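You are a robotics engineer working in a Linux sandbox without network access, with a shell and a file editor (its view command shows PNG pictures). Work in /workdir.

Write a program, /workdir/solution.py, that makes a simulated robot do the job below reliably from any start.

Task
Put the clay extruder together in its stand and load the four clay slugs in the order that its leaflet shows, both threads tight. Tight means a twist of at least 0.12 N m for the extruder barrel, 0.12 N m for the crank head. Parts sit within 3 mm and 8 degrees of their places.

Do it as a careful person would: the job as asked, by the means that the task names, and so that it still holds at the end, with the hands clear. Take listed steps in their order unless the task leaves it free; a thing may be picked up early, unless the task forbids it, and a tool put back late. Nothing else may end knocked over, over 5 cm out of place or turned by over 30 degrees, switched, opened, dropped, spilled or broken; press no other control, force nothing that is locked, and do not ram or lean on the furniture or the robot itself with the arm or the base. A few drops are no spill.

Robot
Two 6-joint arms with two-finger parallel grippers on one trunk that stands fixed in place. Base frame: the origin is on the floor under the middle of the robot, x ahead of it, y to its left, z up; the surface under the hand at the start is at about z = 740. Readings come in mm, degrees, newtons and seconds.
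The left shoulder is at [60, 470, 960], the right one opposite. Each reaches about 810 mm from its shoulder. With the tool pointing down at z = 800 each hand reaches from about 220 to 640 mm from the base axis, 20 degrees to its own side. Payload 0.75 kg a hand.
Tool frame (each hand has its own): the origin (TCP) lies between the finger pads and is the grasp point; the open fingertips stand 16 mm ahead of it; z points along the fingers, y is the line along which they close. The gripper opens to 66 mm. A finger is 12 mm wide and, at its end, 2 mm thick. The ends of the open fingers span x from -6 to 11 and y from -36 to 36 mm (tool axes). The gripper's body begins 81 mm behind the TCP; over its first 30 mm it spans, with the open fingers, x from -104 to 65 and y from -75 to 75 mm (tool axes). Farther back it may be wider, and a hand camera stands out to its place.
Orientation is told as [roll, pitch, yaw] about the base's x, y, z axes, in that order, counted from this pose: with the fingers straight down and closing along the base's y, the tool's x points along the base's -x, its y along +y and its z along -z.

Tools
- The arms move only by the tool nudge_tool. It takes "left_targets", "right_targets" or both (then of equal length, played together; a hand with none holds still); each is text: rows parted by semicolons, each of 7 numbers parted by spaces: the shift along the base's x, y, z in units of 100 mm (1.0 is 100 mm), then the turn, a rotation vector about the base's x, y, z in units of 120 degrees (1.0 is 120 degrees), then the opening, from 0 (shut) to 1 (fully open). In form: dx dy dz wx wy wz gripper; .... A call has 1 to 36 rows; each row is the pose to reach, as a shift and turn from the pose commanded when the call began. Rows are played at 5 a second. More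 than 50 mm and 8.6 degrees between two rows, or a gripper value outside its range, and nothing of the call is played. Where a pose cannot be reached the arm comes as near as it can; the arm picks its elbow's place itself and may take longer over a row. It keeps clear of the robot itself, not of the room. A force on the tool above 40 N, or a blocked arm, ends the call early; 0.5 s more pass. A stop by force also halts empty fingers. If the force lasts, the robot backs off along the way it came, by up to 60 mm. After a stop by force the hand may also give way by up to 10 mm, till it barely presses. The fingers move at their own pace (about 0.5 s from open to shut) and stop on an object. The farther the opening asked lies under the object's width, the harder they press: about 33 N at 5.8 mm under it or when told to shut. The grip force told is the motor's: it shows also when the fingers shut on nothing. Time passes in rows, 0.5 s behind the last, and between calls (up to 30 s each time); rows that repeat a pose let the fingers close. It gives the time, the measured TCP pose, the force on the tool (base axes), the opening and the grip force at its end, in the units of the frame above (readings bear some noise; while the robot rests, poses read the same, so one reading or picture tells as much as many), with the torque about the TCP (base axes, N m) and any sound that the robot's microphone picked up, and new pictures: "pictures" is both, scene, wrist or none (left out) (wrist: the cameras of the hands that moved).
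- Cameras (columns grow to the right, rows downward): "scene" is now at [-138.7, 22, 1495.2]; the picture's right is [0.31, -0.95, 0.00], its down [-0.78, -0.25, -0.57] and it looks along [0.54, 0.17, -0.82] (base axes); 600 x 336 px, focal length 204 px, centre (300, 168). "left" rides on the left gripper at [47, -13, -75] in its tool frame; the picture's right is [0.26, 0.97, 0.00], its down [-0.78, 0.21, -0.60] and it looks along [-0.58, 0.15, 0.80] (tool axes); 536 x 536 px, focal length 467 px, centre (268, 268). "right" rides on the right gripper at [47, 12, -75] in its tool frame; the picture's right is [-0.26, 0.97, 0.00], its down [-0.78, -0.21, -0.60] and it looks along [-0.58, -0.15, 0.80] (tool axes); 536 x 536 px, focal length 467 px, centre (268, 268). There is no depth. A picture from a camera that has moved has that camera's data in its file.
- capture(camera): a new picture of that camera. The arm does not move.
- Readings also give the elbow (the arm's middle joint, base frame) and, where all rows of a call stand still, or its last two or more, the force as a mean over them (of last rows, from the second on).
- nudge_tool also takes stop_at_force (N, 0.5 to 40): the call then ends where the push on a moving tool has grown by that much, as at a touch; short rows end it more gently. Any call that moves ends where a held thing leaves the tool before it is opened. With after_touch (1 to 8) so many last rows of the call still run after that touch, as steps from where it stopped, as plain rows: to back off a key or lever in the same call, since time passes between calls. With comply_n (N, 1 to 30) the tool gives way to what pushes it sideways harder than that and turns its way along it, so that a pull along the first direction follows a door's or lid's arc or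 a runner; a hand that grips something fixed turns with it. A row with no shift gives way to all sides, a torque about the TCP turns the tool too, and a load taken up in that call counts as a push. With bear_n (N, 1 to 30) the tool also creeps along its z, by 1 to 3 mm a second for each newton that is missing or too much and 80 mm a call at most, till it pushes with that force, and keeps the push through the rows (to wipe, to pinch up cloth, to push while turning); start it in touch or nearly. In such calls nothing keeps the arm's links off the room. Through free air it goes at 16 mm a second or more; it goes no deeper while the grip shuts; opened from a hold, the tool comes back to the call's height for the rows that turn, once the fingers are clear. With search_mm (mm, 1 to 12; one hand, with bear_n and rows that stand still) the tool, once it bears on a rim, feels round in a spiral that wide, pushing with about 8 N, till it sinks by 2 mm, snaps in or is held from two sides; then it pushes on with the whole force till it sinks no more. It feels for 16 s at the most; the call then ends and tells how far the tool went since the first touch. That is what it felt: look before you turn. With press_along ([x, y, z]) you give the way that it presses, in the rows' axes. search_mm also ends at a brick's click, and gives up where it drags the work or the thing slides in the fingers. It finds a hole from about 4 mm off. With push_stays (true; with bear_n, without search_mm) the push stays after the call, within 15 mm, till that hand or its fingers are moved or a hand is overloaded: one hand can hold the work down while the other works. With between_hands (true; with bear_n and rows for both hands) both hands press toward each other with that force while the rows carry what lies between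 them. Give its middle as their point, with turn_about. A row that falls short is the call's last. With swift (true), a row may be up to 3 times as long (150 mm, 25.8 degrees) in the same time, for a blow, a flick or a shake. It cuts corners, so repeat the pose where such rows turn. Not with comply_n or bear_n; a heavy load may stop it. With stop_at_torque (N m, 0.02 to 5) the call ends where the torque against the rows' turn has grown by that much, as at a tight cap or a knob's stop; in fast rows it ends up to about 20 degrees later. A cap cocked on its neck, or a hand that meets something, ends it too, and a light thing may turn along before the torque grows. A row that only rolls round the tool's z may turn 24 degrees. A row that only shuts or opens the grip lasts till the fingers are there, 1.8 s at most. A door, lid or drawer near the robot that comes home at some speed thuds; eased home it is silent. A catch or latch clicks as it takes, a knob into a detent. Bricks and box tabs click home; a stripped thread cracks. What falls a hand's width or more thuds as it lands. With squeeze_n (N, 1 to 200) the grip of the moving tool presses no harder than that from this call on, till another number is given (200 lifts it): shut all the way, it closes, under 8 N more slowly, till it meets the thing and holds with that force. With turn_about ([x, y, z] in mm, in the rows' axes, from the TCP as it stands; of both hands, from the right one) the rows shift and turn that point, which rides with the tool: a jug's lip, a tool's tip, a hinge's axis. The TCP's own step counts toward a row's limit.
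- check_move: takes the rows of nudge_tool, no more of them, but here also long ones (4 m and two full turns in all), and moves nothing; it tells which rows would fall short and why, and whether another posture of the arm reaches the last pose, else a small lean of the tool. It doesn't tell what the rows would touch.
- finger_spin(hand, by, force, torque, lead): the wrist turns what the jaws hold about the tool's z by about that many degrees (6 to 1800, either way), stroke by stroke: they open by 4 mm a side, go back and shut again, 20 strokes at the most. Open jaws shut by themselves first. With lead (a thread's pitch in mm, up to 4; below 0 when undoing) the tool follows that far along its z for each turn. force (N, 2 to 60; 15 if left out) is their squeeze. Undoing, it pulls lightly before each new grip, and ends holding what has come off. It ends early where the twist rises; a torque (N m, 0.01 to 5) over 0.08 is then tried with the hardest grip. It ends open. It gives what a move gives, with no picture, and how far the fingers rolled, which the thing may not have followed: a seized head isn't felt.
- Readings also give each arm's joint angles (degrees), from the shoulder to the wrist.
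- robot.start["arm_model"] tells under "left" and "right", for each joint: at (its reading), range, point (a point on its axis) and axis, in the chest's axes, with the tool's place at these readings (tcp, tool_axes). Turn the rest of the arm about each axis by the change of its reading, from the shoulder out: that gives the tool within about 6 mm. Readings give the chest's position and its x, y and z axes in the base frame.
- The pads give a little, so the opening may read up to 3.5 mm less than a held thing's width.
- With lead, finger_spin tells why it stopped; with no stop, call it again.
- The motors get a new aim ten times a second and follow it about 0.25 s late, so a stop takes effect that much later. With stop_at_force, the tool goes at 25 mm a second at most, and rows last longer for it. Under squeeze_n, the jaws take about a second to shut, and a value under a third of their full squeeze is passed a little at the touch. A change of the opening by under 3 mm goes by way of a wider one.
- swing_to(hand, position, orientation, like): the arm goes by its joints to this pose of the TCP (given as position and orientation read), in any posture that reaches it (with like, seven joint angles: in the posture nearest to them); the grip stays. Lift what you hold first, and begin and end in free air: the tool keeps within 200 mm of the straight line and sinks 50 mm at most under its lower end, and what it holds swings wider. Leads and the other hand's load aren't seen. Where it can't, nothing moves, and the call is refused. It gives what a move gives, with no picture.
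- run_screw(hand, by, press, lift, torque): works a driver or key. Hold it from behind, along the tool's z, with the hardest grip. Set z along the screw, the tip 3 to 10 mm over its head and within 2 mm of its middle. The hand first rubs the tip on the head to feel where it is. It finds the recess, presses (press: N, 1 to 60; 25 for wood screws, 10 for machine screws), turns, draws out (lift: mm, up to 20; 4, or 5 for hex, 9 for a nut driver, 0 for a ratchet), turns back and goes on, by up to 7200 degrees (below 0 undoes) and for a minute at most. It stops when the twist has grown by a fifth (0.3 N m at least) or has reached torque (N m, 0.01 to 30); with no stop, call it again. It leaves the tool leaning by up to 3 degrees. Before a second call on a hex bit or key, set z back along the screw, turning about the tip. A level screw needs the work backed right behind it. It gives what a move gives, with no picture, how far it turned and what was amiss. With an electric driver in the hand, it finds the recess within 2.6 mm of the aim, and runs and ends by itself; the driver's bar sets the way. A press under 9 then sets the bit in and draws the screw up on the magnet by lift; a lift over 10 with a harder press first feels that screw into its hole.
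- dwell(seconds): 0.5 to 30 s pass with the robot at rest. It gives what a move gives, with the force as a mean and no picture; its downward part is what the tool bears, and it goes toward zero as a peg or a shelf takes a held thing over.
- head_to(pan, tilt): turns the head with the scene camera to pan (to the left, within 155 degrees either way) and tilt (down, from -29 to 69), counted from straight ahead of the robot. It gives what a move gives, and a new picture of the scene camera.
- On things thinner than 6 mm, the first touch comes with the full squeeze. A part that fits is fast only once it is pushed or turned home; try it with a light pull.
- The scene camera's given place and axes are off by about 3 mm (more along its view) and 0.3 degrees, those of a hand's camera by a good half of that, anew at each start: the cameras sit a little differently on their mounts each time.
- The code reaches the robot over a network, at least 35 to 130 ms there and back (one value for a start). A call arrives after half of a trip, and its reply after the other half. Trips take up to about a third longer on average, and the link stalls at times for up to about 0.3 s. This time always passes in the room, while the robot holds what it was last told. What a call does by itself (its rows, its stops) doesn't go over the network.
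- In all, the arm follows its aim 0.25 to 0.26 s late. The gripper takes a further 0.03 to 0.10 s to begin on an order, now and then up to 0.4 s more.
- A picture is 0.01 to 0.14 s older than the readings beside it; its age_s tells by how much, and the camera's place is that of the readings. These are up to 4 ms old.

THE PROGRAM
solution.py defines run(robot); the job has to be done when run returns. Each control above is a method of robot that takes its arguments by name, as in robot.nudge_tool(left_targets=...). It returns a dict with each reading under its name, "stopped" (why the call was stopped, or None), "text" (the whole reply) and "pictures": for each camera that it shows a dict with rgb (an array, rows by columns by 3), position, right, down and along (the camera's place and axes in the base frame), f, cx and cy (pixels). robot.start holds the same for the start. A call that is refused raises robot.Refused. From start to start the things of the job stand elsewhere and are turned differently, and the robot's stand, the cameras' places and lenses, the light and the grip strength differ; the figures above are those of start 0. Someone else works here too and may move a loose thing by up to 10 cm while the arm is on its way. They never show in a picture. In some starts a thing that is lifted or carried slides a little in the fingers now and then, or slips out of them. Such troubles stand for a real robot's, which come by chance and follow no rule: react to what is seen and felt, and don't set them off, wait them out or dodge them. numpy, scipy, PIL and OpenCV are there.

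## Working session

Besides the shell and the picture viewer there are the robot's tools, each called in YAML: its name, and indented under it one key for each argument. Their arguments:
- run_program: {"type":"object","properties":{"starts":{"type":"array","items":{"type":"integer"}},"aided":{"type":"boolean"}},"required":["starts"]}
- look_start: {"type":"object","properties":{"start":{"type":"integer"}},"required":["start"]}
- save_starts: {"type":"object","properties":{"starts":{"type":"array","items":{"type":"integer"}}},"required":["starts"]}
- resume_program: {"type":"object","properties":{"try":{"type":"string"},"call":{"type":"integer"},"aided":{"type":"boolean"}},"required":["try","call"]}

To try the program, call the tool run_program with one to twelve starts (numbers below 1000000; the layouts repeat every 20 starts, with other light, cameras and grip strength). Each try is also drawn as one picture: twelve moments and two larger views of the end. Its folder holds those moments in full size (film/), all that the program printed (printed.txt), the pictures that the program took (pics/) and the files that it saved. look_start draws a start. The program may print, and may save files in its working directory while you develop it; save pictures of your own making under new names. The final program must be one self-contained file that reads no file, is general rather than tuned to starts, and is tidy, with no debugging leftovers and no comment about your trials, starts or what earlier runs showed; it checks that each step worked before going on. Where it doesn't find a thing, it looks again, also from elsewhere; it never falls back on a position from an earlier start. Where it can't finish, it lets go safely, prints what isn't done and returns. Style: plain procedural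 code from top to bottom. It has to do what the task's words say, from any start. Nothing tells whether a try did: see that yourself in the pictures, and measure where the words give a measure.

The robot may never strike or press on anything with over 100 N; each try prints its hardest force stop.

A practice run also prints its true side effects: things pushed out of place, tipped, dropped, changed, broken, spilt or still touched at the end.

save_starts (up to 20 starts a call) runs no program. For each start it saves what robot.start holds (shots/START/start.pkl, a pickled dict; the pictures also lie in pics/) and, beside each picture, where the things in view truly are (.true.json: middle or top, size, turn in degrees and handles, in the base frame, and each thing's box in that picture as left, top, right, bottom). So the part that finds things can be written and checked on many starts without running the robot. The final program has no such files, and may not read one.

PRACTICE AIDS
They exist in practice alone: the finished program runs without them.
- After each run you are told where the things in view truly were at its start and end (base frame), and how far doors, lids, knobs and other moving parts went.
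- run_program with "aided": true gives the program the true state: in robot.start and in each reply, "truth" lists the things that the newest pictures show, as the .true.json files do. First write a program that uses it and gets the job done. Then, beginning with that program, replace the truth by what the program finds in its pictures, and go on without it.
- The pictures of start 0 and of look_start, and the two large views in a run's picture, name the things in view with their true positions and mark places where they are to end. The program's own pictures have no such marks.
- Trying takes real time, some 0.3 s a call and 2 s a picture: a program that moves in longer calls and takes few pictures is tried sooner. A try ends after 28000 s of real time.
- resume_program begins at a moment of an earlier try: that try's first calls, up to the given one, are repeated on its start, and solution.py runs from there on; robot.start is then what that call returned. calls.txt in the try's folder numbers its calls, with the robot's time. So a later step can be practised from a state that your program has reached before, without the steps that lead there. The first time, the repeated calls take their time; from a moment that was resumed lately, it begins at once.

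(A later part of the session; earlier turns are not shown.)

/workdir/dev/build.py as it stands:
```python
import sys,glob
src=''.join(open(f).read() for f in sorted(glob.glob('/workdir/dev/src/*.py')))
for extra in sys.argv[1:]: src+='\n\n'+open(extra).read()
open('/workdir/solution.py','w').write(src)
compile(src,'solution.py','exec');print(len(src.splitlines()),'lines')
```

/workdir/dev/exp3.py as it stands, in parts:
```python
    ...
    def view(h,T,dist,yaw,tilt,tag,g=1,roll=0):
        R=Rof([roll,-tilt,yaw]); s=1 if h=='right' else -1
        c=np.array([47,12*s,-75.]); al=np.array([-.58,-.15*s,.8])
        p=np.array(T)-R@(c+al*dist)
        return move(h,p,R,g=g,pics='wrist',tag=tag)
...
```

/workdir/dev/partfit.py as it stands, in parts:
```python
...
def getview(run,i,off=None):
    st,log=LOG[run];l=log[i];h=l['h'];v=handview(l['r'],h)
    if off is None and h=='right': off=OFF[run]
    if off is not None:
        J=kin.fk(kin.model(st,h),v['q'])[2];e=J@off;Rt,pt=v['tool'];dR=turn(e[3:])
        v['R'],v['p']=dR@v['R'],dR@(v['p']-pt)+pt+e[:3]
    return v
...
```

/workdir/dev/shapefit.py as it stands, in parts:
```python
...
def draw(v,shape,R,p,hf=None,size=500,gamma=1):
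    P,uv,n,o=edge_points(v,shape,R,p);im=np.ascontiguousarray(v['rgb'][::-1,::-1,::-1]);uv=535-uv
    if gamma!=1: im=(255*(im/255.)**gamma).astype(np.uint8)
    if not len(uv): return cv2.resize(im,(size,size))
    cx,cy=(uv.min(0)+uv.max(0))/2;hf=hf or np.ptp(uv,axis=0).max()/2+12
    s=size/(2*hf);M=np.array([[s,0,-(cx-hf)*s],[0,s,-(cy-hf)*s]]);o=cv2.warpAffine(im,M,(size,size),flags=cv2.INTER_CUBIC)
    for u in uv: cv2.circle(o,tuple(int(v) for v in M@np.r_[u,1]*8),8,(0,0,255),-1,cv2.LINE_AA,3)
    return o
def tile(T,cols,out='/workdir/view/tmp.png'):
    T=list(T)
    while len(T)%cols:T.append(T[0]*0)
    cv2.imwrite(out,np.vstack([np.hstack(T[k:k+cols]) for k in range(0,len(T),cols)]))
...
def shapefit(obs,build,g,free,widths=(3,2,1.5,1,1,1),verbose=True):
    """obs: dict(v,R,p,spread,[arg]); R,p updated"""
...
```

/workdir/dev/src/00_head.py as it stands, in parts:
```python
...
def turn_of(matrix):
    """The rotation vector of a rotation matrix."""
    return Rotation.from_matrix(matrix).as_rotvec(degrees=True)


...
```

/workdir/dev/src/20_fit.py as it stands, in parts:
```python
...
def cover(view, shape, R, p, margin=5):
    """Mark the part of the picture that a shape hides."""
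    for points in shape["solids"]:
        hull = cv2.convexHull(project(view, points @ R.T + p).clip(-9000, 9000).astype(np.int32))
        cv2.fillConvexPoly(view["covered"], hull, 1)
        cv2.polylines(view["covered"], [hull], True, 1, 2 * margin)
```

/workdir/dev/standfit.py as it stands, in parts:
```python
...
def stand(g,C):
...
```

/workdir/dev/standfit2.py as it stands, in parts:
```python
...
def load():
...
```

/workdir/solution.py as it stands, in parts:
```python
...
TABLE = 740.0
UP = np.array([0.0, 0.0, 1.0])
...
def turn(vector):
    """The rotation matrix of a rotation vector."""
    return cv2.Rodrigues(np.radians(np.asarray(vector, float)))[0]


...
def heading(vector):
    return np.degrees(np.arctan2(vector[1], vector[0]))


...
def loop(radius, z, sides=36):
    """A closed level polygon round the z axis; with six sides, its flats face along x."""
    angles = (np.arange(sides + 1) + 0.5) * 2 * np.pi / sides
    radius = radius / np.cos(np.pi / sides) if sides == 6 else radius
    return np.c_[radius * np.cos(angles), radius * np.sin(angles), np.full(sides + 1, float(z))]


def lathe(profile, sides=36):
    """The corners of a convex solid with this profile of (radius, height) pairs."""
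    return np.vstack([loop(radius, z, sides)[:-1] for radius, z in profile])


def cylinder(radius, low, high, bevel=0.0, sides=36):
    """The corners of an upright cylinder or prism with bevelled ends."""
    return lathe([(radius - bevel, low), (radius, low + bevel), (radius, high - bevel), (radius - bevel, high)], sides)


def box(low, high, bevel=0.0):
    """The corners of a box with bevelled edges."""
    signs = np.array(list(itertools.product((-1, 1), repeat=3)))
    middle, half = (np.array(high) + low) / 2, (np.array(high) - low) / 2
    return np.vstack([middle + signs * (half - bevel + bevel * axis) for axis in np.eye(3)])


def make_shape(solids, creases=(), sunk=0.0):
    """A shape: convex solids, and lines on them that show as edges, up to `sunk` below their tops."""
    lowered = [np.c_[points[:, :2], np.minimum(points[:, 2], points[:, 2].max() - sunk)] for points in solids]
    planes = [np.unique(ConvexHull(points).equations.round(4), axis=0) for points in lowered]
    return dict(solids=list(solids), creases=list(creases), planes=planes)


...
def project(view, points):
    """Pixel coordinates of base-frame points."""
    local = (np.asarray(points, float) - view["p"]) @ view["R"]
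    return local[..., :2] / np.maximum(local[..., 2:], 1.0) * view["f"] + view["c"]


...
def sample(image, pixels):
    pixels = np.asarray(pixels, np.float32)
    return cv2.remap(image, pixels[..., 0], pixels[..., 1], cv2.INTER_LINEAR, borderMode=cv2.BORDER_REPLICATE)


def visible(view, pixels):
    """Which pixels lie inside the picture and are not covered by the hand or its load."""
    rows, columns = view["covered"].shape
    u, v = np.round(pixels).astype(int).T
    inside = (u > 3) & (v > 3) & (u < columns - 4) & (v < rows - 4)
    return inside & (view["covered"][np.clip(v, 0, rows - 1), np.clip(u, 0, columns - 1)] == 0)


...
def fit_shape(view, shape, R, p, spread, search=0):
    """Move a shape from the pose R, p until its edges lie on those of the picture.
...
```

View /workdir/view/tmp.png

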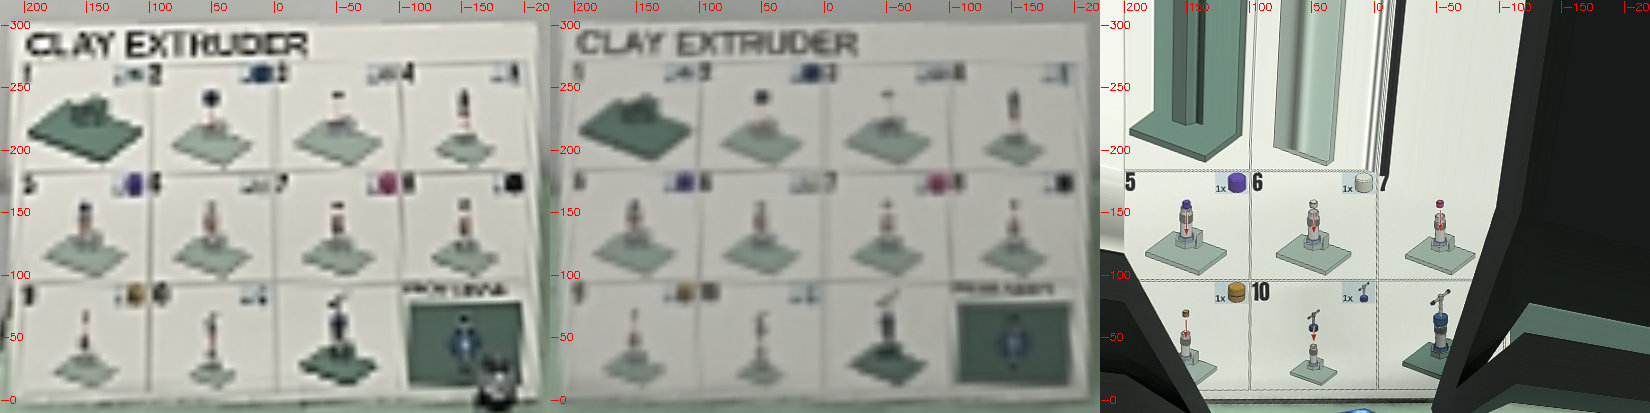

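```bash
cd /workdir; cat > dev/src/10_parts.py <<'E'


# ---------------------------------------------------------------- the things of the job

STAND = make_shape([box([-54.6, -75, -1.1], [54.6, 75, 13.9], 1.4), lathe([(23.1, 35.8), (23.1, 50.75)], 6),
                    box([22, -14, 13], [46.6, 14, 51], 2)],
                   [loop(17.85, 50.75, 6), loop(16.4, 49.6, 6), loop(23.1, 50.75, 6)], 1.6)
NOZZLE = make_shape([cylinder(16, 0, 18, 0.9, 6)], [loop(13.15, 16.7), loop(14.4, 18)], 1.5)
DIE = make_shape([cylinder(12.3, 0, 4, 0.7)], [loop(2.7, 4, 4)], 0.5)
DIE_REST = make_shape([box([-25, -20, 0], [25, 20, 4.2], 0.5)])
BARREL = make_shape([cylinder(12.6, 0, 85, 0.9), cylinder(14.7, 50.2, 68.6)], [loop(10.9, 85), loop(14.7, 68.6)], 1.0)
SLUG = make_shape([cylinder(9.5, 0, 15, 1.0)], [loop(9.0, 14.6)], 1.2)
PISTON = make_shape([cylinder(9.6, 0, 16, 1.0)], [loop(8.7, 16)], 1.2)
CRANK = make_shape([cylinder(17, 0, 18.2, 1.0), cylinder(3.95, 17, 70, 0, 16), cylinder(6.4, 66.4, 79.4, 0.8, 20)]
                   + [cylinder(*size)[:, [0, 2, 1]] + UP * 73 for size in
                      ((2.65, -30, 30, 0, 12), (4.8, 27.6, 37, 1, 16), (4.8, -37, -27.6, 1, 16))])

# The leaflet's frame has its origin in the middle of its foot. A place on it is (0, to the left, up the page).
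PAGE = turn([0, 30, 0])
LEAFLET = make_shape([box([0, -210, 2], [1, 210, 305]) @ PAGE.T],
                     [np.array([[0, -106, 17], [0, -197, 17], [0, -197, 84], [0, -106, 84], [0, -106, 17]]) @ PAGE.T])
SLUG_ICONS = [(0, left, 175) for left in (110, 10, -90, -190)]

# Colours as tints: the logarithms of red to green, blue to green and brightness, against the background.
TINTS = dict(purple=(0.24, 0.73, -0.2), pink=(0.8, 0.5, -0.12), white=(0.09, 0.08, 0.3), black=(0, 0.03, -0.5),
             brass=(0.21, -0.47, -0.22), blue=(-0.48, 0.52, -0.4), brown=(0.31, -0.08, -0.33), teal=(-0.09, 0.06, -0.07))
SLUG_COLOURS = ("purple", "white", "pink", "black")

# marks: what shows from afar, as (colour or None for any, height, radius, weight).
# grip: the height on the part that goes between the pads, and how far ahead of the TCP the pads take it.
# period: the part may be gripped at every multiple of this angle, from `across` on; 0 for any angle.
PARTS = {
    "nozzle": dict(shape=NOZZLE, marks=[("blue", 11, 18, 1.0)], radius=19, height=18, width=32,
                   grip=(11.5, 16), period=60, across=30, squeeze=30),
    "die": dict(shape=DIE, marks=[("brown", 3, 26, 1.6)], radius=32, height=4, width=24.7,
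                grip=(-0.3, 16), period=0, squeeze=15),
    "barrel": dict(shape=BARREL, marks=[("black", 62, 13, 0.5), (None, 84, 11, 0.3), (None, 12, 13, 0.4)], radius=15,
                   height=85, width=28, grip=(59, 7), period=0, squeeze=30),
    "piston": dict(shape=PISTON, marks=[("brass", 9, 11, 1.0)], radius=10, height=16, width=19.2,
                   grip=(9, 16), period=0, squeeze=20),
    "crank": dict(shape=CRANK, marks=[("blue", 9, 18, 0.8), (None, 45, 5, 0.5), (None, 73, 8, 0.3)], radius=37,
                  height=79, width=12.8, grip=(73, 9), period=180, across=90, squeeze=40),
}
PARTS.update({colour: dict(shape=SLUG, marks=[(colour, 9, 11, 1.0)], radius=10, height=15, width=19,
                           grip=(8.5, 16), period=0, squeeze=12) for colour in SLUG_COLOURS})
E
cat > dev/src/25_spot.py <<'E'


# ---------------------------------------------------------------- finding things by their colours

CELL = 2.0
GRID = np.stack(np.meshgrid(np.arange(120, 780, CELL), np.arange(-560, 560, CELL), indexing="ij"), -1)


def make_view(picture):
    left, _, right = np.linalg.svd(np.array([picture["right"], picture["down"], picture["along"]]).T)
    rgb = np.asarray(picture["rgb"], np.float32)
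    return dict(R=left @ right, p=np.array(picture["position"], float), f=picture["f"],
                c=np.array([picture["cx"], picture["cy"]]) - 0.5, smooth=cv2.GaussianBlur(rgb, (0, 0), 0.6),
                covered=np.zeros(rgb.shape[:2], np.uint8))


def tints_of(colours, background):
    """Tints against a background colour. Darkness counts for less, since shade darkens everything."""
    red, green, blue = np.moveaxis(np.log((colours + 8) / (background + 8)), -1, 0)
    brightness = (red + green + blue) / 3
    return np.stack([red - green, blue - green, np.maximum(brightness, 0.35 * brightness)], -1).astype(np.float32)


def likeness(tints, colour):
    """How much of a colour each tint holds, from 0 to 1; for None, how much it stands out at all."""
    if colour is None:
        return np.clip(np.linalg.norm(tints, axis=-1) / 0.2 - 0.3, 0, 1)
    wanted = np.array(TINTS[colour], np.float32)
    along = tints @ wanted / (wanted @ wanted)
    across = np.linalg.norm(tints - along[..., None] * wanted, axis=-1)
    return np.clip(along, 0, 1) * np.exp(-(across / (0.05 + 0.3 * np.linalg.norm(wanted))) ** 2)


def from_above(view, image, height):
    """An image of this view redrawn over the grid, as it would be if all lay at this height over the table."""
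    pixels = project(view, np.dstack([GRID, np.full(GRID.shape[:2], TABLE + height)]))
    seen = visible(view, pixels.reshape(-1, 2)).reshape(GRID.shape[:2])
    return sample(image, pixels), seen


def table_tints(view, middle):
    """The picture's tints against the table, whose colour is the usual one round `middle`."""
    colours, seen = from_above(view, view["smooth"], 0)
    near = seen & (np.abs(GRID - middle[:2]).max(2) < 170)
    return tints_of(view["smooth"], np.median(colours[near] if near.any() else view["smooth"].reshape(-1, 3), axis=0))


def standing_out(view, image, height, radius):
    """For each grid cell, by how much an image is higher in a disc there than in the ring round it."""
    values, seen = from_above(view, image, height)
    steps = np.arange(-int((radius + 12) / CELL), int((radius + 12) / CELL) + 1) * CELL
    distance = np.hypot(*np.meshgrid(steps, steps))
    disc, ring = distance <= 0.8 * radius, (distance > radius + 4) & (distance <= radius + 12)
    return cv2.filter2D((values * seen).astype(np.float32), -1, disc / disc.sum() - ring / ring.sum())


def peaks(scores, least, count):
    """The highest separate peaks of a score over the grid, as (score, place on the table)."""
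    tops = np.argwhere((scores > least) & (scores == cv2.dilate(scores, np.ones((13, 13), np.uint8))))
    found = [(float(scores[row, column]), np.append(GRID[row, column], TABLE)) for row, column in tops]
    return sorted(found, key=lambda peak: -peak[0])[:count]


def work_area(job):
    """1 over the table round the stand, fading outwards; 0 on the stand and behind the leaflet's foot."""
    R, p = job["leaflet"]
    before_leaflet = (GRID - p[:2]) @ R[:2, 0] < -6
    R, p = job["stand"]
    local = np.abs((GRID - p[:2]) @ R[:2, :2])
    fading = np.clip(1 - np.maximum(local[..., 1] - 285, 0) / 150, 0.3, 1) * (local.max(2) < 420)
    return (fading * before_leaflet * (np.maximum(local[..., 0] - 25, local[..., 1] - 25) > 0)).astype(np.float32)


def spot(job, view, tints, name):
    """Where the picture shows something like this part, as (score, place), the best first."""
    scores = [weight * standing_out(view, likeness(tints, colour), height, radius)
              for colour, height, radius, weight in PARTS[name]["marks"]]
    return peaks(sum(scores) * (scores[0] > 0.06) * work_area(job), 0.12, 4)


def find_stand(view):
    """The stand's pose from afar, or None."""
    teal = from_above(view, likeness(table_tints(view, np.array([420.0, 0.0])), "teal"), 14)[0]
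    scores = 2 * cv2.blur(teal, (70, 50)) - cv2.blur(teal, (100, 80))
    fits = [fit_shape(view, STAND, turn(UP * yaw), place, [15, 15, 2, 0.2, 0.2, 10], 4)
            for _, place in peaks(scores, 0.15, 2) for yaw in range(-45, 46, 15)]
    best = max(fits, key=lambda fit: fit["share"], default=None)
    return (turn(UP * heading(best["R"][:, 0])), np.append(best["p"][:2], TABLE)) if best and best["share"] > 0.45 else None


def find_leaflet(view, stand):
    """The pose of the leaflet behind the stand, or None. Its two dark green drawings tell it from others."""
    dark = [(0, left, up) for left in (-113, -128, -175, -190) for up in (24, 50, 77)] + [(0, 170, 215), (0, 130, 212)]
    paper = [(0, left, up) for left in (-98, -20, 20, 80, 120, 180) for up in (24, 50, 77)] + [(0, -130, 8), (0, -180, 8)]
    brightness = np.log(view["smooth"].mean(2) + 8)
    places = stand + np.array(list(itertools.product(range(80, 320, 5), range(-160, 160, 5), [0])))
    trials = []
    for R in (turn(UP * yaw) for yaw in range(-30, 31, 4)):
        light, shade = (sample(brightness, project(view, places[:, None] + np.array(marks) @ (R @ PAGE).T))
                        for marks in (paper, dark))
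        scores = light.mean(1) - light.std(1) - shade.mean(1) - shade.std(1) / 2
        trials.append((scores.max(), R, places[scores.argmax()]))
    fits = [fit_shape(view, LEAFLET, R, p, [10, 10, 3, 0.3, 0.3, 4]) for _, R, p in sorted(trials, key=lambda t: -t[0])[:4]]
    best = max(fits, key=lambda fit: fit["share"])
    return (best["R"], best["p"]) if best["share"] > 0.7 else None


def read_order(view, leaflet):
    """The slugs' colours as the leaflet's steps 5 to 8 show them, or None if that isn't clear."""
    R, p = leaflet

    def colours_at(places):
        return sample(view["smooth"], project(view, p + np.array(places) @ (R @ PAGE).T)[None])[0]

    patch = np.array(list(itertools.product([0], range(-5, 6), range(-5, 6))))
    shown = []
    for icon in SLUG_ICONS:
        paper = np.median(colours_at(patch + icon + [0, 5, -28]), axis=0)
        tints = tints_of(colours_at(patch + icon), paper)
        shares = {colour: likeness(tints, colour).mean() for colour in SLUG_COLOURS if colour != "white"}
        colour = max(shares, key=shares.get)
        shown.append(colour if shares[colour] > 0.3 else "white")
    return shown if sorted(shown) == sorted(SLUG_COLOURS) else None


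def clutter(job, view, tints):
    """Obstacles for whatever else stands about: low ones for small spots, high ones for larger dark things."""
    spots = standing_out(view, likeness(tints, None), 8, 12) * (work_area(job) > 0)
    found = [obstacle(place, 13, 17) for _, place in peaks(spots, 0.45, 40)]
    dark = (from_above(view, likeness(tints, "black"), 0)[0] > 0.5).astype(np.uint8)
    dark = cv2.morphologyEx(dark, cv2.MORPH_OPEN, np.ones((7, 7), np.uint8))
    for column, row, width, depth, _ in cv2.connectedComponentsWithStats(dark)[2][1:]:
        size = np.array([depth, width]) * CELL
        if 55 < size.min() and size.max() < 170:
            found.append(obstacle(GRID[row, column] + size / 2, 0, 65, size / 2))
    return found


def obstacle(place, radius, height, half=(0, 0), yaw=0.0):
    """An upright box on the table, widened all round by a radius."""
    return np.array([place[0], place[1], yaw, half[0], half[1], radius, TABLE + height])
E
python3 dev/build.py; cat > dev/t_scene.py <<'E'
import sys,pickle,json,glob,time;sys.path.insert(0,'/workdir')
from solution import *
np.set_printoptions(precision=2,suppress=True,linewidth=200)
def truth(s):
    th={}
    for c in ['scene','left','right']:
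        for t in json.load(open(f'shots/{s}/pics/000_{c}.true.json'))['things']: th[t['name']]=t
    return th
N={'nozzle':'extruder nozzle','die':'die rest','barrel':'extruder barrel','piston':'brass piston','crank':'crank head',**{c:c+' clay slug' for c in SLUG_COLOURS}}
if __name__=='__main__':
  P=[(s,pickle.load(open(f'runs/007_start{s}/log.pkl','rb'))[1][1]['pictures']['scene']) for s in(2,3,7,12,16,18)]
  P+=[(0,pickle.load(open('runs/006_start0/log.pkl','rb'))[1][93]['r']['pictures']['scene']),(11,pickle.load(open('runs/005_start11/log.pkl','rb'))[1][70]['r']['pictures']['scene'])]
  if len(sys.argv)>1: P=[(s,pickle.load(open(f'shots/{s}/start.pkl','rb'))['pictures']['scene']) for s in range(20)]
  for s,pic in P:
    t=time.time();v=make_view(pic);th=truth(s);st=find_stand(v)
    if st is None: print(s,'no stand');continue
    lf=find_leaflet(v,st[1])
    print(s,'stand',(st[1]-th['extruder stand']['centre'])[:2],round(heading(st[0][:,0]),1),'leaflet',lf and ((lf[1]-st[1]).round(),round(heading(lf[0][:,0]),1),read_order(v,lf)),'%.1fs'%(time.time()-t))
    if lf is None or len(sys.argv)>1: continue
    job=dict(stand=st,leaflet=lf);ti=table_tints(v,st[1]);out=''
    for n in PARTS:
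        c=spot(job,v,ti,n);out+=' '+n+':'
        for sc,p in c[:3]:
            d={k:np.linalg.norm(p[:2]-x['centre'][:2]) for k,x in th.items() if k!='die disc'};k=min(d,key=d.get)
            out+=' %.2f%s'%(sc,'(%d)'%d[k] if k==N[n] and d[k]<20 else '[%s]'%k.split()[-1] if d[k]<45 else '?')
    cl=clutter(job,v,ti);print('  ',out,len(cl),[(c[:2]-st[1][:2],c[3:5]) for c in cl if c[3]>0],'%.1fs'%(time.time()-t))
E
python3 dev/t_scene.py; python3 dev/t_scene.py all
```

```text
557 lines
2 stand [7.54 0.98] 0.1 leaflet (array([158., -74.,   3.]), np.float64(1.7), ['purple', 'white', 'pink', 'black']) 0.8s
    nozzle: 0.60[head] 0.60(2) die: 0.94(5) 0.52? 0.39? barrel: 0.37(7) 0.35? 0.34[barrel] piston: 0.64(5) 0.38? crank: 0.71(2) 0.55[nozzle] purple: 0.76(6) 0.31? white: 0.81(11) 0.34[stand] 0.31? pink: 0.83(6) 0.38? black: 0.66(5) 0.47[barrel] 0.36[head] 21 [(array([-334.54, -592.98]), array([28., 31.]))] 2.1s
3 stand [-2.44  0.67] 0.1 leaflet (array([200., -46.,   0.]), np.float64(-4.7), ['purple', 'white', 'pink', 'black']) 0.9s
    nozzle: 0.69(3) 0.69(3) 0.56[head] die: 0.92(4) 0.56? 0.51? barrel: 0.35? 0.27(12) 0.20(18) piston: 0.56(2) 0.35? crank: 0.64(8) 0.49[nozzle] 0.48[nozzle] purple: 0.70? 0.35[stone] 0.12[rest] white: 0.71(5) 0.40[stand] 0.33? pink: 0.75? 0.35? black: 0.61? 0.34[barrel] 0.26[piston] 22 [(array([-308.56, -501.67]), array([44., 44.]))] 2.2s
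7 stand [-4.69 -3.88] -0.6 leaflet (array([198.,  10.,  -0.]), np.float64(2.8), ['purple', 'white', 'pink', 'black']) 0.9s
    nozzle: 0.65(3) 0.63[head] die: 0.92(8) 0.21? 0.16[barrel] barrel: 0.43[head] 0.38(15) 0.37[barrel] piston: 0.67(5) 0.36[stone] crank: 0.92(9) 0.64[nozzle] purple: 0.77(6) 0.33[stone] 0.15? white: 0.79(2) 0.32? 0.29[label] pink: 0.80(5) 0.39? black: 0.69(7) 0.50[barrel] 0.42? 23 [(array([-252.31, -655.12]), array([48., 36.]))] 1.9s
12 stand [0.83 1.77] 1.9 leaflet (array([150., -14.,   2.]), np.float64(-0.6), None) 0.7s
    nozzle: 0.60(2) 0.47[head] die: 0.77(4) 0.15[piston] 0.14[barrel] barrel: 0.30? 0.28(8) 0.22[barrel] piston: 0.52(3) 0.30[stone] crank: 0.58(3) 0.50[nozzle] purple: 0.66? 0.33[stone] white: 0.35[stand] 0.28? 0.23[head] pink: 0.65(2) 0.31[stone] black: 0.57? 0.37[barrel] 0.23[stand] 18 [(array([-199.83, -582.77]), array([56., 64.]))] 2.0s
16 stand [2.64 4.07] 3.1 leaflet (array([169., -46.,   1.]), np.float64(-3.6), None) 0.7s
    nozzle: 0.48[head] 0.44(7) die: 0.88(5) 0.48? 0.37? barrel: 0.38[stand] 0.34[barrel] 0.31(7) piston: 0.51(5) 0.27? 0.16? crank: 0.53(2) 0.35[nozzle] 0.31[nozzle] purple: 0.53(7) 0.33? 0.13[head] white: 0.48? 0.29? 0.29[stand] pink: 0.60(5) 0.27? black: 0.44(5) 0.33[barrel] 0.33? 21 [(array([-303.64, -597.07]), array([54., 52.])), (array([-25.64, 341.93]), array([44., 29.]))] 2.0s
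18 stand [6.65 6.39] -0.5 leaflet (array([203.,  26.,   4.]), np.float64(-6.6), None) 0.6s
    nozzle: 0.62(11) 0.60[head] die: 0.95(10) 0.47? 0.43? barrel: 0.51[barrel] 0.40(10) 0.28[slug] piston: 0.67(9) 0.36[stone] 0.14? crank: 0.50(11) 0.45[nozzle] 0.45[nozzle] purple: 0.71(8) 0.33? 0.13[head] white: 0.78(13) 0.38? 0.38[stand] pink: 0.73? 0.34[stone] black: 0.68(11) 0.46[barrel] 0.42[stone] 21 [(array([-330.65, -554.39]), array([31., 47.]))] 1.7s
0 stand [-4.98  4.28] -0.9 leaflet (array([174.,  25.,   2.]), np.float64(-3.8), ['purple', 'white', 'pink', 'black']) 0.6s
    nozzle: 0.62[head] 0.46(11) die: 0.94(9) barrel: 0.35[barrel] 0.32(16) 0.30[slug] piston: 0.60? 0.40? crank: 0.54(10) 0.42[nozzle] purple: 0.68(5) 0.34[stone] 0.13[head] white: 0.69(7) 0.32? 0.31[label] pink: 0.73? 0.34? black: 0.69(9) 0.46[barrel] 0.31[stand] 21 [(array([-252.02, -490.28]), array([48., 59.])), (array([193.98, 498.72]), array([56., 30.]))] 1.7s
11 stand [10.47  6.08] 5.3 leaflet (array([189., -35.,   1.]), np.float64(-6.5), None) 0.6s
    nozzle: 0.61(9) 0.53[head] die: 0.86(10) 0.19? 0.14[piston] barrel: 0.42(9) 0.38[barrel] 0.38? piston: 0.62(9) 0.37[stone] crank: 0.52[nozzle] 0.49(11) purple: 0.70(9) 0.39[stone] 0.13[head] white: 0.79? 0.40[stand] 0.34? pink: 0.73(9) 0.38[stone] black: 0.53? 0.45? 0.43[barrel] 23 [(array([-206.47, -453.08]), array([59., 48.])), (array([ 162.53, -465.08]), array([40., 36.])), (array([293.53, 584.92]), array([67., 34.]))] 1.7s
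0 stand [-6.41  3.46] 0.2 leaflet None 0.8s
1 stand [0.75 4.07] 0.7 leaflet None 0.9s
2 stand [ 6.56 -1.68] -0.4 leaflet None 0.9s
3 stand [-1.31  2.24] -0.2 leaflet None 0.8s
4 stand [-1.15 -4.27] 0.3 leaflet None 1.0s
5 stand [-4.45  4.18] -0.1 leaflet None 0.8s
6 stand [3.39 2.03] -0.7 leaflet None 1.0s
7 stand [-3.97 -6.49] 0.9 leaflet (array([183., 112.,   2.]), np.float64(8.3), None) 1.0s
8 stand [2.74 0.8 ] 0.8 leaflet (array([153.,  13.,  -1.]), np.float64(-3.7), None) 0.7s
9 stand [-5.36  3.69] -0.9 leaflet None 0.9s
10 stand [0.7  0.48] 0.1 leaflet None 0.8s
11 stand [0.38 9.26] -0.6 leaflet (array([194., -36.,   2.]), np.float64(-8.2), None) 0.7s
12 stand [-0.4   1.23] -1.5 leaflet (array([150., -14.,   2.]), np.float64(-0.1), ['purple', 'white', 'pink', 'black']) 0.8s
13 stand [-1.52 -6.68] -1.0 leaflet None 0.8s
14 stand [-1.84  4.5 ] 0.7 leaflet None 0.9s
15 stand [-2.09 -0.64] -1.0 leaflet None 1.0s
16 stand [2.91 2.97] 2.0 leaflet (array([167., -41.,   2.]), np.float64(-4.0), None) 0.7s
17 stand [-6.12 -1.67] -0.6 leaflet None 0.9s
18 stand [5.38 6.38] 1.9 leaflet None 1.0s
19 stand [ 0.66 -2.52] 0.3 leaflet None 0.7s
```

```bash
cd /workdir; cat > dev/an8.py <<'E'
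from t_scene import *
P=[(s,pickle.load(open(f'runs/007_start{s}/log.pkl','rb'))[1][1]['pictures']['scene']) for s in(2,3,7,12,16,18)]
P+=[(0,pickle.load(open('runs/006_start0/log.pkl','rb'))[1][93]['r']['pictures']['scene']),(11,pickle.load(open('runs/005_start11/log.pkl','rb'))[1][70]['r']['pictures']['scene'])]
T=[];U=[]
for s,pic in P:
    v=make_view(pic);th=truth(s);st=find_stand(v);lf=find_leaflet(v,st[1]);R,p=lf
    row=[]
    for P0 in (th['extruder barrel']['centre'],th['crank head']['centre'],st[1]+[-30,338,30]):
        u=project(v,P0).round().astype(int);row.append(cv2.resize(pic['rgb'][u[1]-22:u[1]+22,u[0]-22:u[0]+22,::-1],(200,200),interpolation=cv2.INTER_CUBIC))
    yy,hh=np.meshgrid(np.arange(130,-220,-1.75),np.arange(200,150,-1.));Q=np.stack([0*yy,yy,hh],-1)@(R@PAGE).T+p
    im=sample(pic['rgb'],project(v,Q))[...,::-1].copy()
    for _,y,h in SLUG_ICONS: cv2.rectangle(im,(int((130-y-5)/1.75),200-h-5),(int((130-y+5)/1.75),200-h+5),(0,255,0))
    T.append(np.vstack(row+[im]))
    patch = np.array(list(itertools.product([0], range(-5, 6), range(-5, 6))));ca=lambda pl:sample(v["smooth"], project(v, p + np.array(pl) @ (R @ PAGE).T)[None])[0]
    print(s,[tints_of(ca(patch+i),np.median(ca(patch+i+[0,5,-28]),0)).mean(0) for i in SLUG_ICONS])
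    if s in(12,):
        U=cv2.resize(from_above(v,pic['rgb'],8)[0][::-1,::-1,::-1],(1120,660))
cv2.imwrite('view/tmp.png',np.vstack([np.hstack(T),np.hstack([U,np.zeros((660,480,3),np.uint8)])[150:]]))
E
python3 dev/an8.py
```

```text
2 [array([ 0.08,  0.44, -0.27], dtype=float32), array([-0.02, -0.02, -0.11], dtype=float32), array([ 0.47,  0.27, -0.24], dtype=float32), array([-0.05,  0.05, -0.41], dtype=float32)]
3 [array([ 0.04,  0.34, -0.24], dtype=float32), array([-0.02,  0.  , -0.09], dtype=float32), array([ 0.33,  0.2 , -0.21], dtype=float32), array([-0.04,  0.06, -0.34], dtype=float32)]
7 [array([ 0.11,  0.44, -0.26], dtype=float32), array([-0.02, -0.01, -0.1 ], dtype=float32), array([ 0.46,  0.25, -0.23], dtype=float32), array([-0.02,  0.  , -0.38], dtype=float32)]
12 [array([ 0.04,  0.28, -0.22], dtype=float32), array([-0.01, -0.  , -0.09], dtype=float32), array([ 0.29,  0.15, -0.2 ], dtype=float32), array([-0.03,  0.02, -0.29], dtype=float32)]
16 [array([ 0.02,  0.23, -0.21], dtype=float32), array([-0.03, -0.01, -0.08], dtype=float32), array([ 0.28,  0.15, -0.2 ], dtype=float32), array([-0.03,  0.02, -0.26], dtype=float32)]
18 [array([ 0.04,  0.31, -0.24], dtype=float32), array([-0.02, -0.02, -0.1 ], dtype=float32), array([ 0.37,  0.2 , -0.23], dtype=float32), array([-0.05,  0.02, -0.37], dtype=float32)]
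0 [array([ 0.06,  0.34, -0.25], dtype=float32), array([-0.02, -0.  , -0.09], dtype=float32), array([ 0.32,  0.19, -0.21], dtype=float32), array([-0.03,  0.01, -0.33], dtype=float32)]
11 [array([ 0.03,  0.27, -0.22], dtype=float32), array([-0.02, -0.01, -0.09], dtype=float32), array([ 0.3 ,  0.17, -0.2 ], dtype=float32), array([-0.06,  0.02, -0.31], dtype=float32)]
```

View /workdir/view/tmp.png

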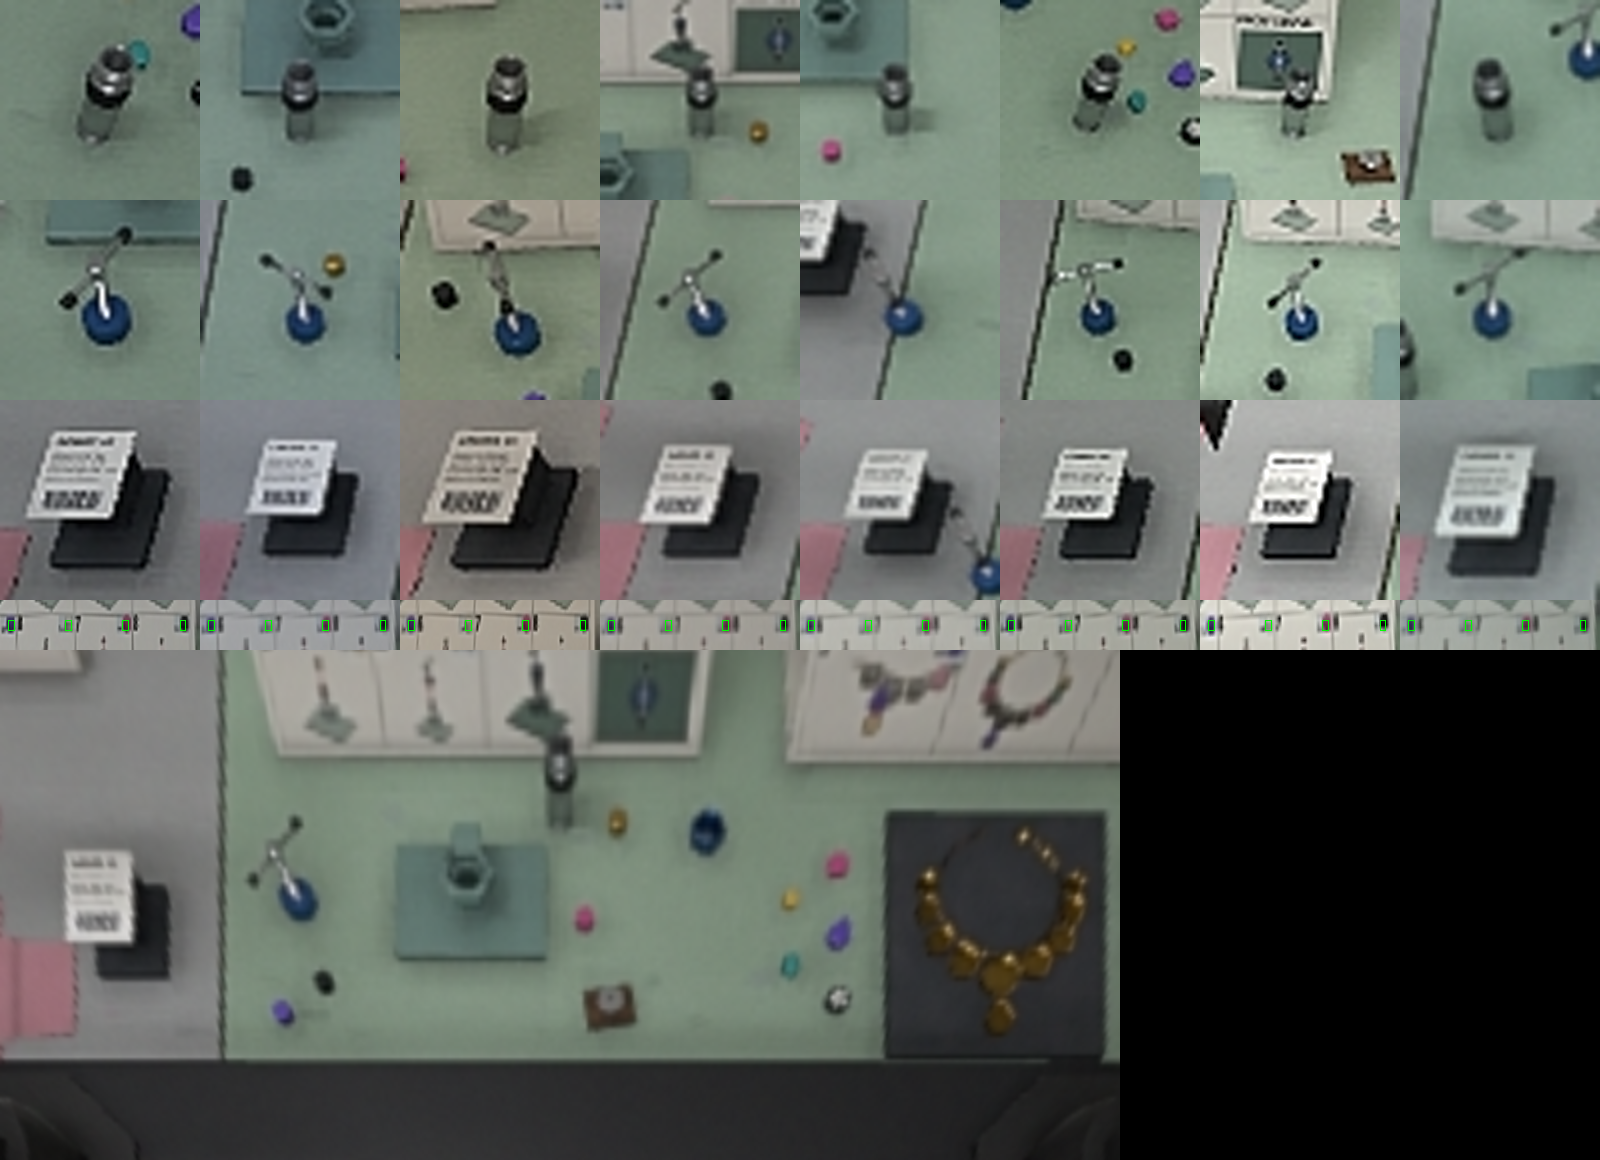

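```bash
cd /workdir; python3 - <<'E'
import re
f='dev/src/25_spot.py';s=open(f).read()
a=s.index('def table_tints');b=s.index('def standing_out')
s=s[:a]+'''def table_tints(view, area):
    """The picture's tints against the table, whose colour is the usual one in this area of the grid."""
    colours, seen = from_above(view, view["smooth"], 0)
    colours = colours[seen & area] if (seen & area).any() else view["smooth"].reshape(-1, 3)
    return tints_of(view["smooth"], np.median(colours, axis=0))


'''+s[b:]
s=s.replace('likeness(table_tints(view, np.array([420.0, 0.0])), "teal")','likeness(table_tints(view, np.abs(GRID - [420, 0]).max(2) < 170), "teal")')
a=s.index('def work_area');b=s.index('def find_stand')
s=s[:a]+'''def work_area(stand, leaflet):
    """1 over the table round the stand, fading outwards; 0 at its socket and behind the leaflet's foot."""
    before_leaflet = (GRID - leaflet[1][:2]) @ leaflet[0][:2, 0] < -6
    local = np.abs((GRID - stand[1][:2]) @ stand[0][:2, :2])
    fading = np.clip(1 - np.maximum(local[..., 1] - 285, 0) / 150, 0.3, 1)
    return (fading * before_leaflet * (local.max(2) < 420) * (local.max(2) > 25)).astype(np.float32)


def spot(job, view, name):
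    """Where the picture shows something like this part, as (score, place), the best first."""
    tints = table_tints(view, job["area"] == 1)
    scores = [weight * standing_out(view, likeness(tints, colour), height, radius)
              for colour, height, radius, weight in PARTS[name]["marks"]]
    return peaks(sum(scores) * (scores[0] > 0.06) * job["area"], 0.12, 4)


'''+s[b:]
a=s.index('        tints = tints_of(colours_at(patch');b=s.index('    return shown if')
s=s[:a]+'''        red, blue, brightness = tints_of(colours_at(patch + icon), paper).mean(0)
        shown.append("pink" if red > 0.17 else "purple" if blue > 0.13 else "black" if brightness < -0.17 else "white")
'''+s[b:]
s=s.replace('''def clutter(job, view, tints):''','''def clutter(job, view):''').replace('''    spots = standing_out(view, likeness(tints, None), 8, 12) * (work_area(job) > 0)''','''    tints = table_tints(view, job["area"] == 1)
    spots = standing_out(view, likeness(tints, None), 8, 12) * (job["area"] > 0)''')
s=s.replace('''    dark = (from_above(view, likeness(tints, "black"), 0)[0] > 0.5).astype(np.uint8)
    dark = cv2.morphologyEx(dark, cv2.MORPH_OPEN, np.ones((7, 7), np.uint8))''','''    dark, seen = from_above(view, (tints[..., 2] < -0.22).astype(np.uint8), 0)
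    dark = cv2.morphologyEx(dark * seen, cv2.MORPH_OPEN, np.ones((5, 5), np.uint8))''')
s=s.replace("if 55 < size.min() and size.max() < 170:","if 60 < size.min() and size.max() < 170:")
open(f,'w').write(s)
f='dev/src/10_parts.py';s=open(f).read()
s=s.replace('''marks=[("black", 62, 13, 0.5), (None, 84, 11, 0.3), (None, 12, 13, 0.4)], radius=15,
                   height=85,''','''radius=15, marks=[("black", 55, 14, 0.7), (None, 84, 12, 0.3), (None, 8, 13, 0.5),
                                                   (None, -25, 10, -0.3)],
                   height=85,''')
open(f,'w').write(s)
s=open('dev/t_scene.py').read()
s=s.replace("job=dict(stand=st,leaflet=lf);ti=table_tints(v,st[1]);","job=dict(area=work_area(st,lf));cover(v,STAND,*st,0) if 0 else 0;").replace("spot(job,v,ti,n)","spot(job,v,n)").replace("clutter(job,v,ti)","clutter(job,v)").replace("for n in PARTS:","for n in ('barrel','crank'):")
open('dev/t_scene.py','w').write(s)
E
python3 dev/build.py; python3 dev/t_scene.py
cat > dev/an9.py <<'E'
from partfit import *
def slug(g): return make_shape([lathe([(9.5-g['cb'],0),(9.5,g['cb']),(9.5,g['h']-g['c']),(9.5-g['c'],g['h'])])],[loop(g['r'],g['z'])],1.5)
g=dict(cb=1,c=1,h=15,r=9,z=14.5);obs=[]
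for run,i,px in [('005_start11',60,(297,255)),('005_start11',62,(307,238)),('005_start11',61,(300,250)),('005_start11',59,(295,260)),('006_start0',78,(58,488))]:
    v=getview(run,i);p=place(v,px,15);sp=np.array([9,9,12,3,3,.01]) if run[2]=='5' else np.array([9,9,2,.5,.5,.01])
    f=max([fit_shape(v,slug(g),np.eye(3),p+np.random.randn(3)*3,sp,20) for k in range(20)],key=lambda f:f['share']);print(f['share'],f['p'],turn_of(f['R']))
    obs.append(dict(v=v,R=f['R'],p=f['p'],spread=sp))
g=shapefit(obs,slug,g,['c','cb','r','z'],(2,1.5,1,1))
tile([draw(o['v'],slug(g),o['R'],o['p'],size=320,gamma=.7) for o in obs],5)
E
python3 dev/an9.py
```

```text
556 lines
2 stand [7.54 0.98] 0.1 leaflet (array([158., -74.,   3.]), np.float64(1.7), ['purple', 'white', 'pink', 'black']) 0.8s
    barrel: 0.54(1) 0.42[barrel] 0.37[slug] crank: 0.69(2) 0.52[nozzle] 21 [(array([-19.54, 343.02]), array([51., 37.]))] 1.4s
3 stand [-2.44  0.67] 0.1 leaflet (array([200., -46.,   0.]), np.float64(-4.7), ['purple', 'white', 'pink', 'black']) 0.9s
    barrel: 0.44(8) 0.30? 0.29[barrel] crank: 0.62(8) 0.50[nozzle] 0.48[nozzle] 22 [(array([-15.56, 343.33]), array([47., 37.]))] 1.6s
7 stand [-4.69 -3.88] -0.6 leaflet (array([198.,  10.,  -0.]), np.float64(2.8), ['purple', 'white', 'pink', 'black']) 1.0s
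    barrel: 0.60(13) 0.56[head] 0.54[barrel] crank: 0.90(9) 0.64[nozzle] 23 [(array([-18.31, 342.88]), array([50., 38.]))] 1.6s
12 stand [0.83 1.77] 1.9 leaflet (array([150., -14.,   2.]), np.float64(-0.6), ['purple', 'white', 'pink', 'black']) 0.6s
    barrel: 0.43(6) 0.40[rest] 0.34[barrel] crank: 0.58(3) 0.51[nozzle] 17 [(array([-20.83, 344.23]), array([47., 37.]))] 1.2s
16 stand [2.64 4.07] 3.1 leaflet (array([169., -46.,   1.]), np.float64(-3.6), ['purple', 'white', 'pink', 'black']) 0.6s
    barrel: 0.47(4) 0.43[barrel] 0.41[head] crank: 0.54(2) 0.38[nozzle] 0.30[nozzle] 20 [(array([-27.64, 344.93]), array([50., 38.]))] 1.3s
18 stand [6.65 6.39] -0.5 leaflet (array([203.,  26.,   4.]), np.float64(-6.6), ['purple', 'white', 'pink', 'black']) 0.7s
    barrel: 0.68[barrel] 0.60(8) 0.32[stand] crank: 0.47[nozzle] 0.46(11) 0.44[nozzle] 21 [(array([-26.65, 346.61]), array([47., 38.]))] 1.2s
0 stand [-4.98  4.28] -0.9 leaflet (array([174.,  25.,   2.]), np.float64(-3.8), ['purple', 'white', 'pink', 'black']) 0.6s
    barrel: 0.53(13) 0.36[barrel] 0.33[label] crank: 0.54(7) 0.42[nozzle] 21 [(array([-24.02, 343.72]), array([48., 37.]))] 1.3s
11 stand [10.47  6.08] 5.3 leaflet (array([189., -35.,   1.]), np.float64(-6.5), ['purple', 'white', 'pink', 'black']) 0.9s
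    barrel: 0.61(8) 0.51[barrel] 0.39? crank: 0.52[nozzle] 0.47(11) 21 [(array([-29.47, 343.92]), array([46., 35.])), (array([ 180.53, -465.08]), array([62., 36.]))] 1.6s
0.9888888597488403 [299.15  87.88 739.91] [-0.49 -4.91 -0.  ]
0.9468085169792175 [299.04  84.37 739.79] [-2.13 -3.92 -0.  ]
0.9659090638160706 [299.09  90.24 737.39] [ 0.51 -3.64  0.  ]
1.0 [301.57  87.88 738.26] [-0.55 -3.84  0.  ]
1.0 [ 378.66 -150.69  737.64] [ 0.28 -0.27 -0.  ]
{'c': '2.22~0.45', 'cb': '-0.01~0.18', 'r': '9.39~0.10', 'z': '13.10~0.39'} rms 0.45
```

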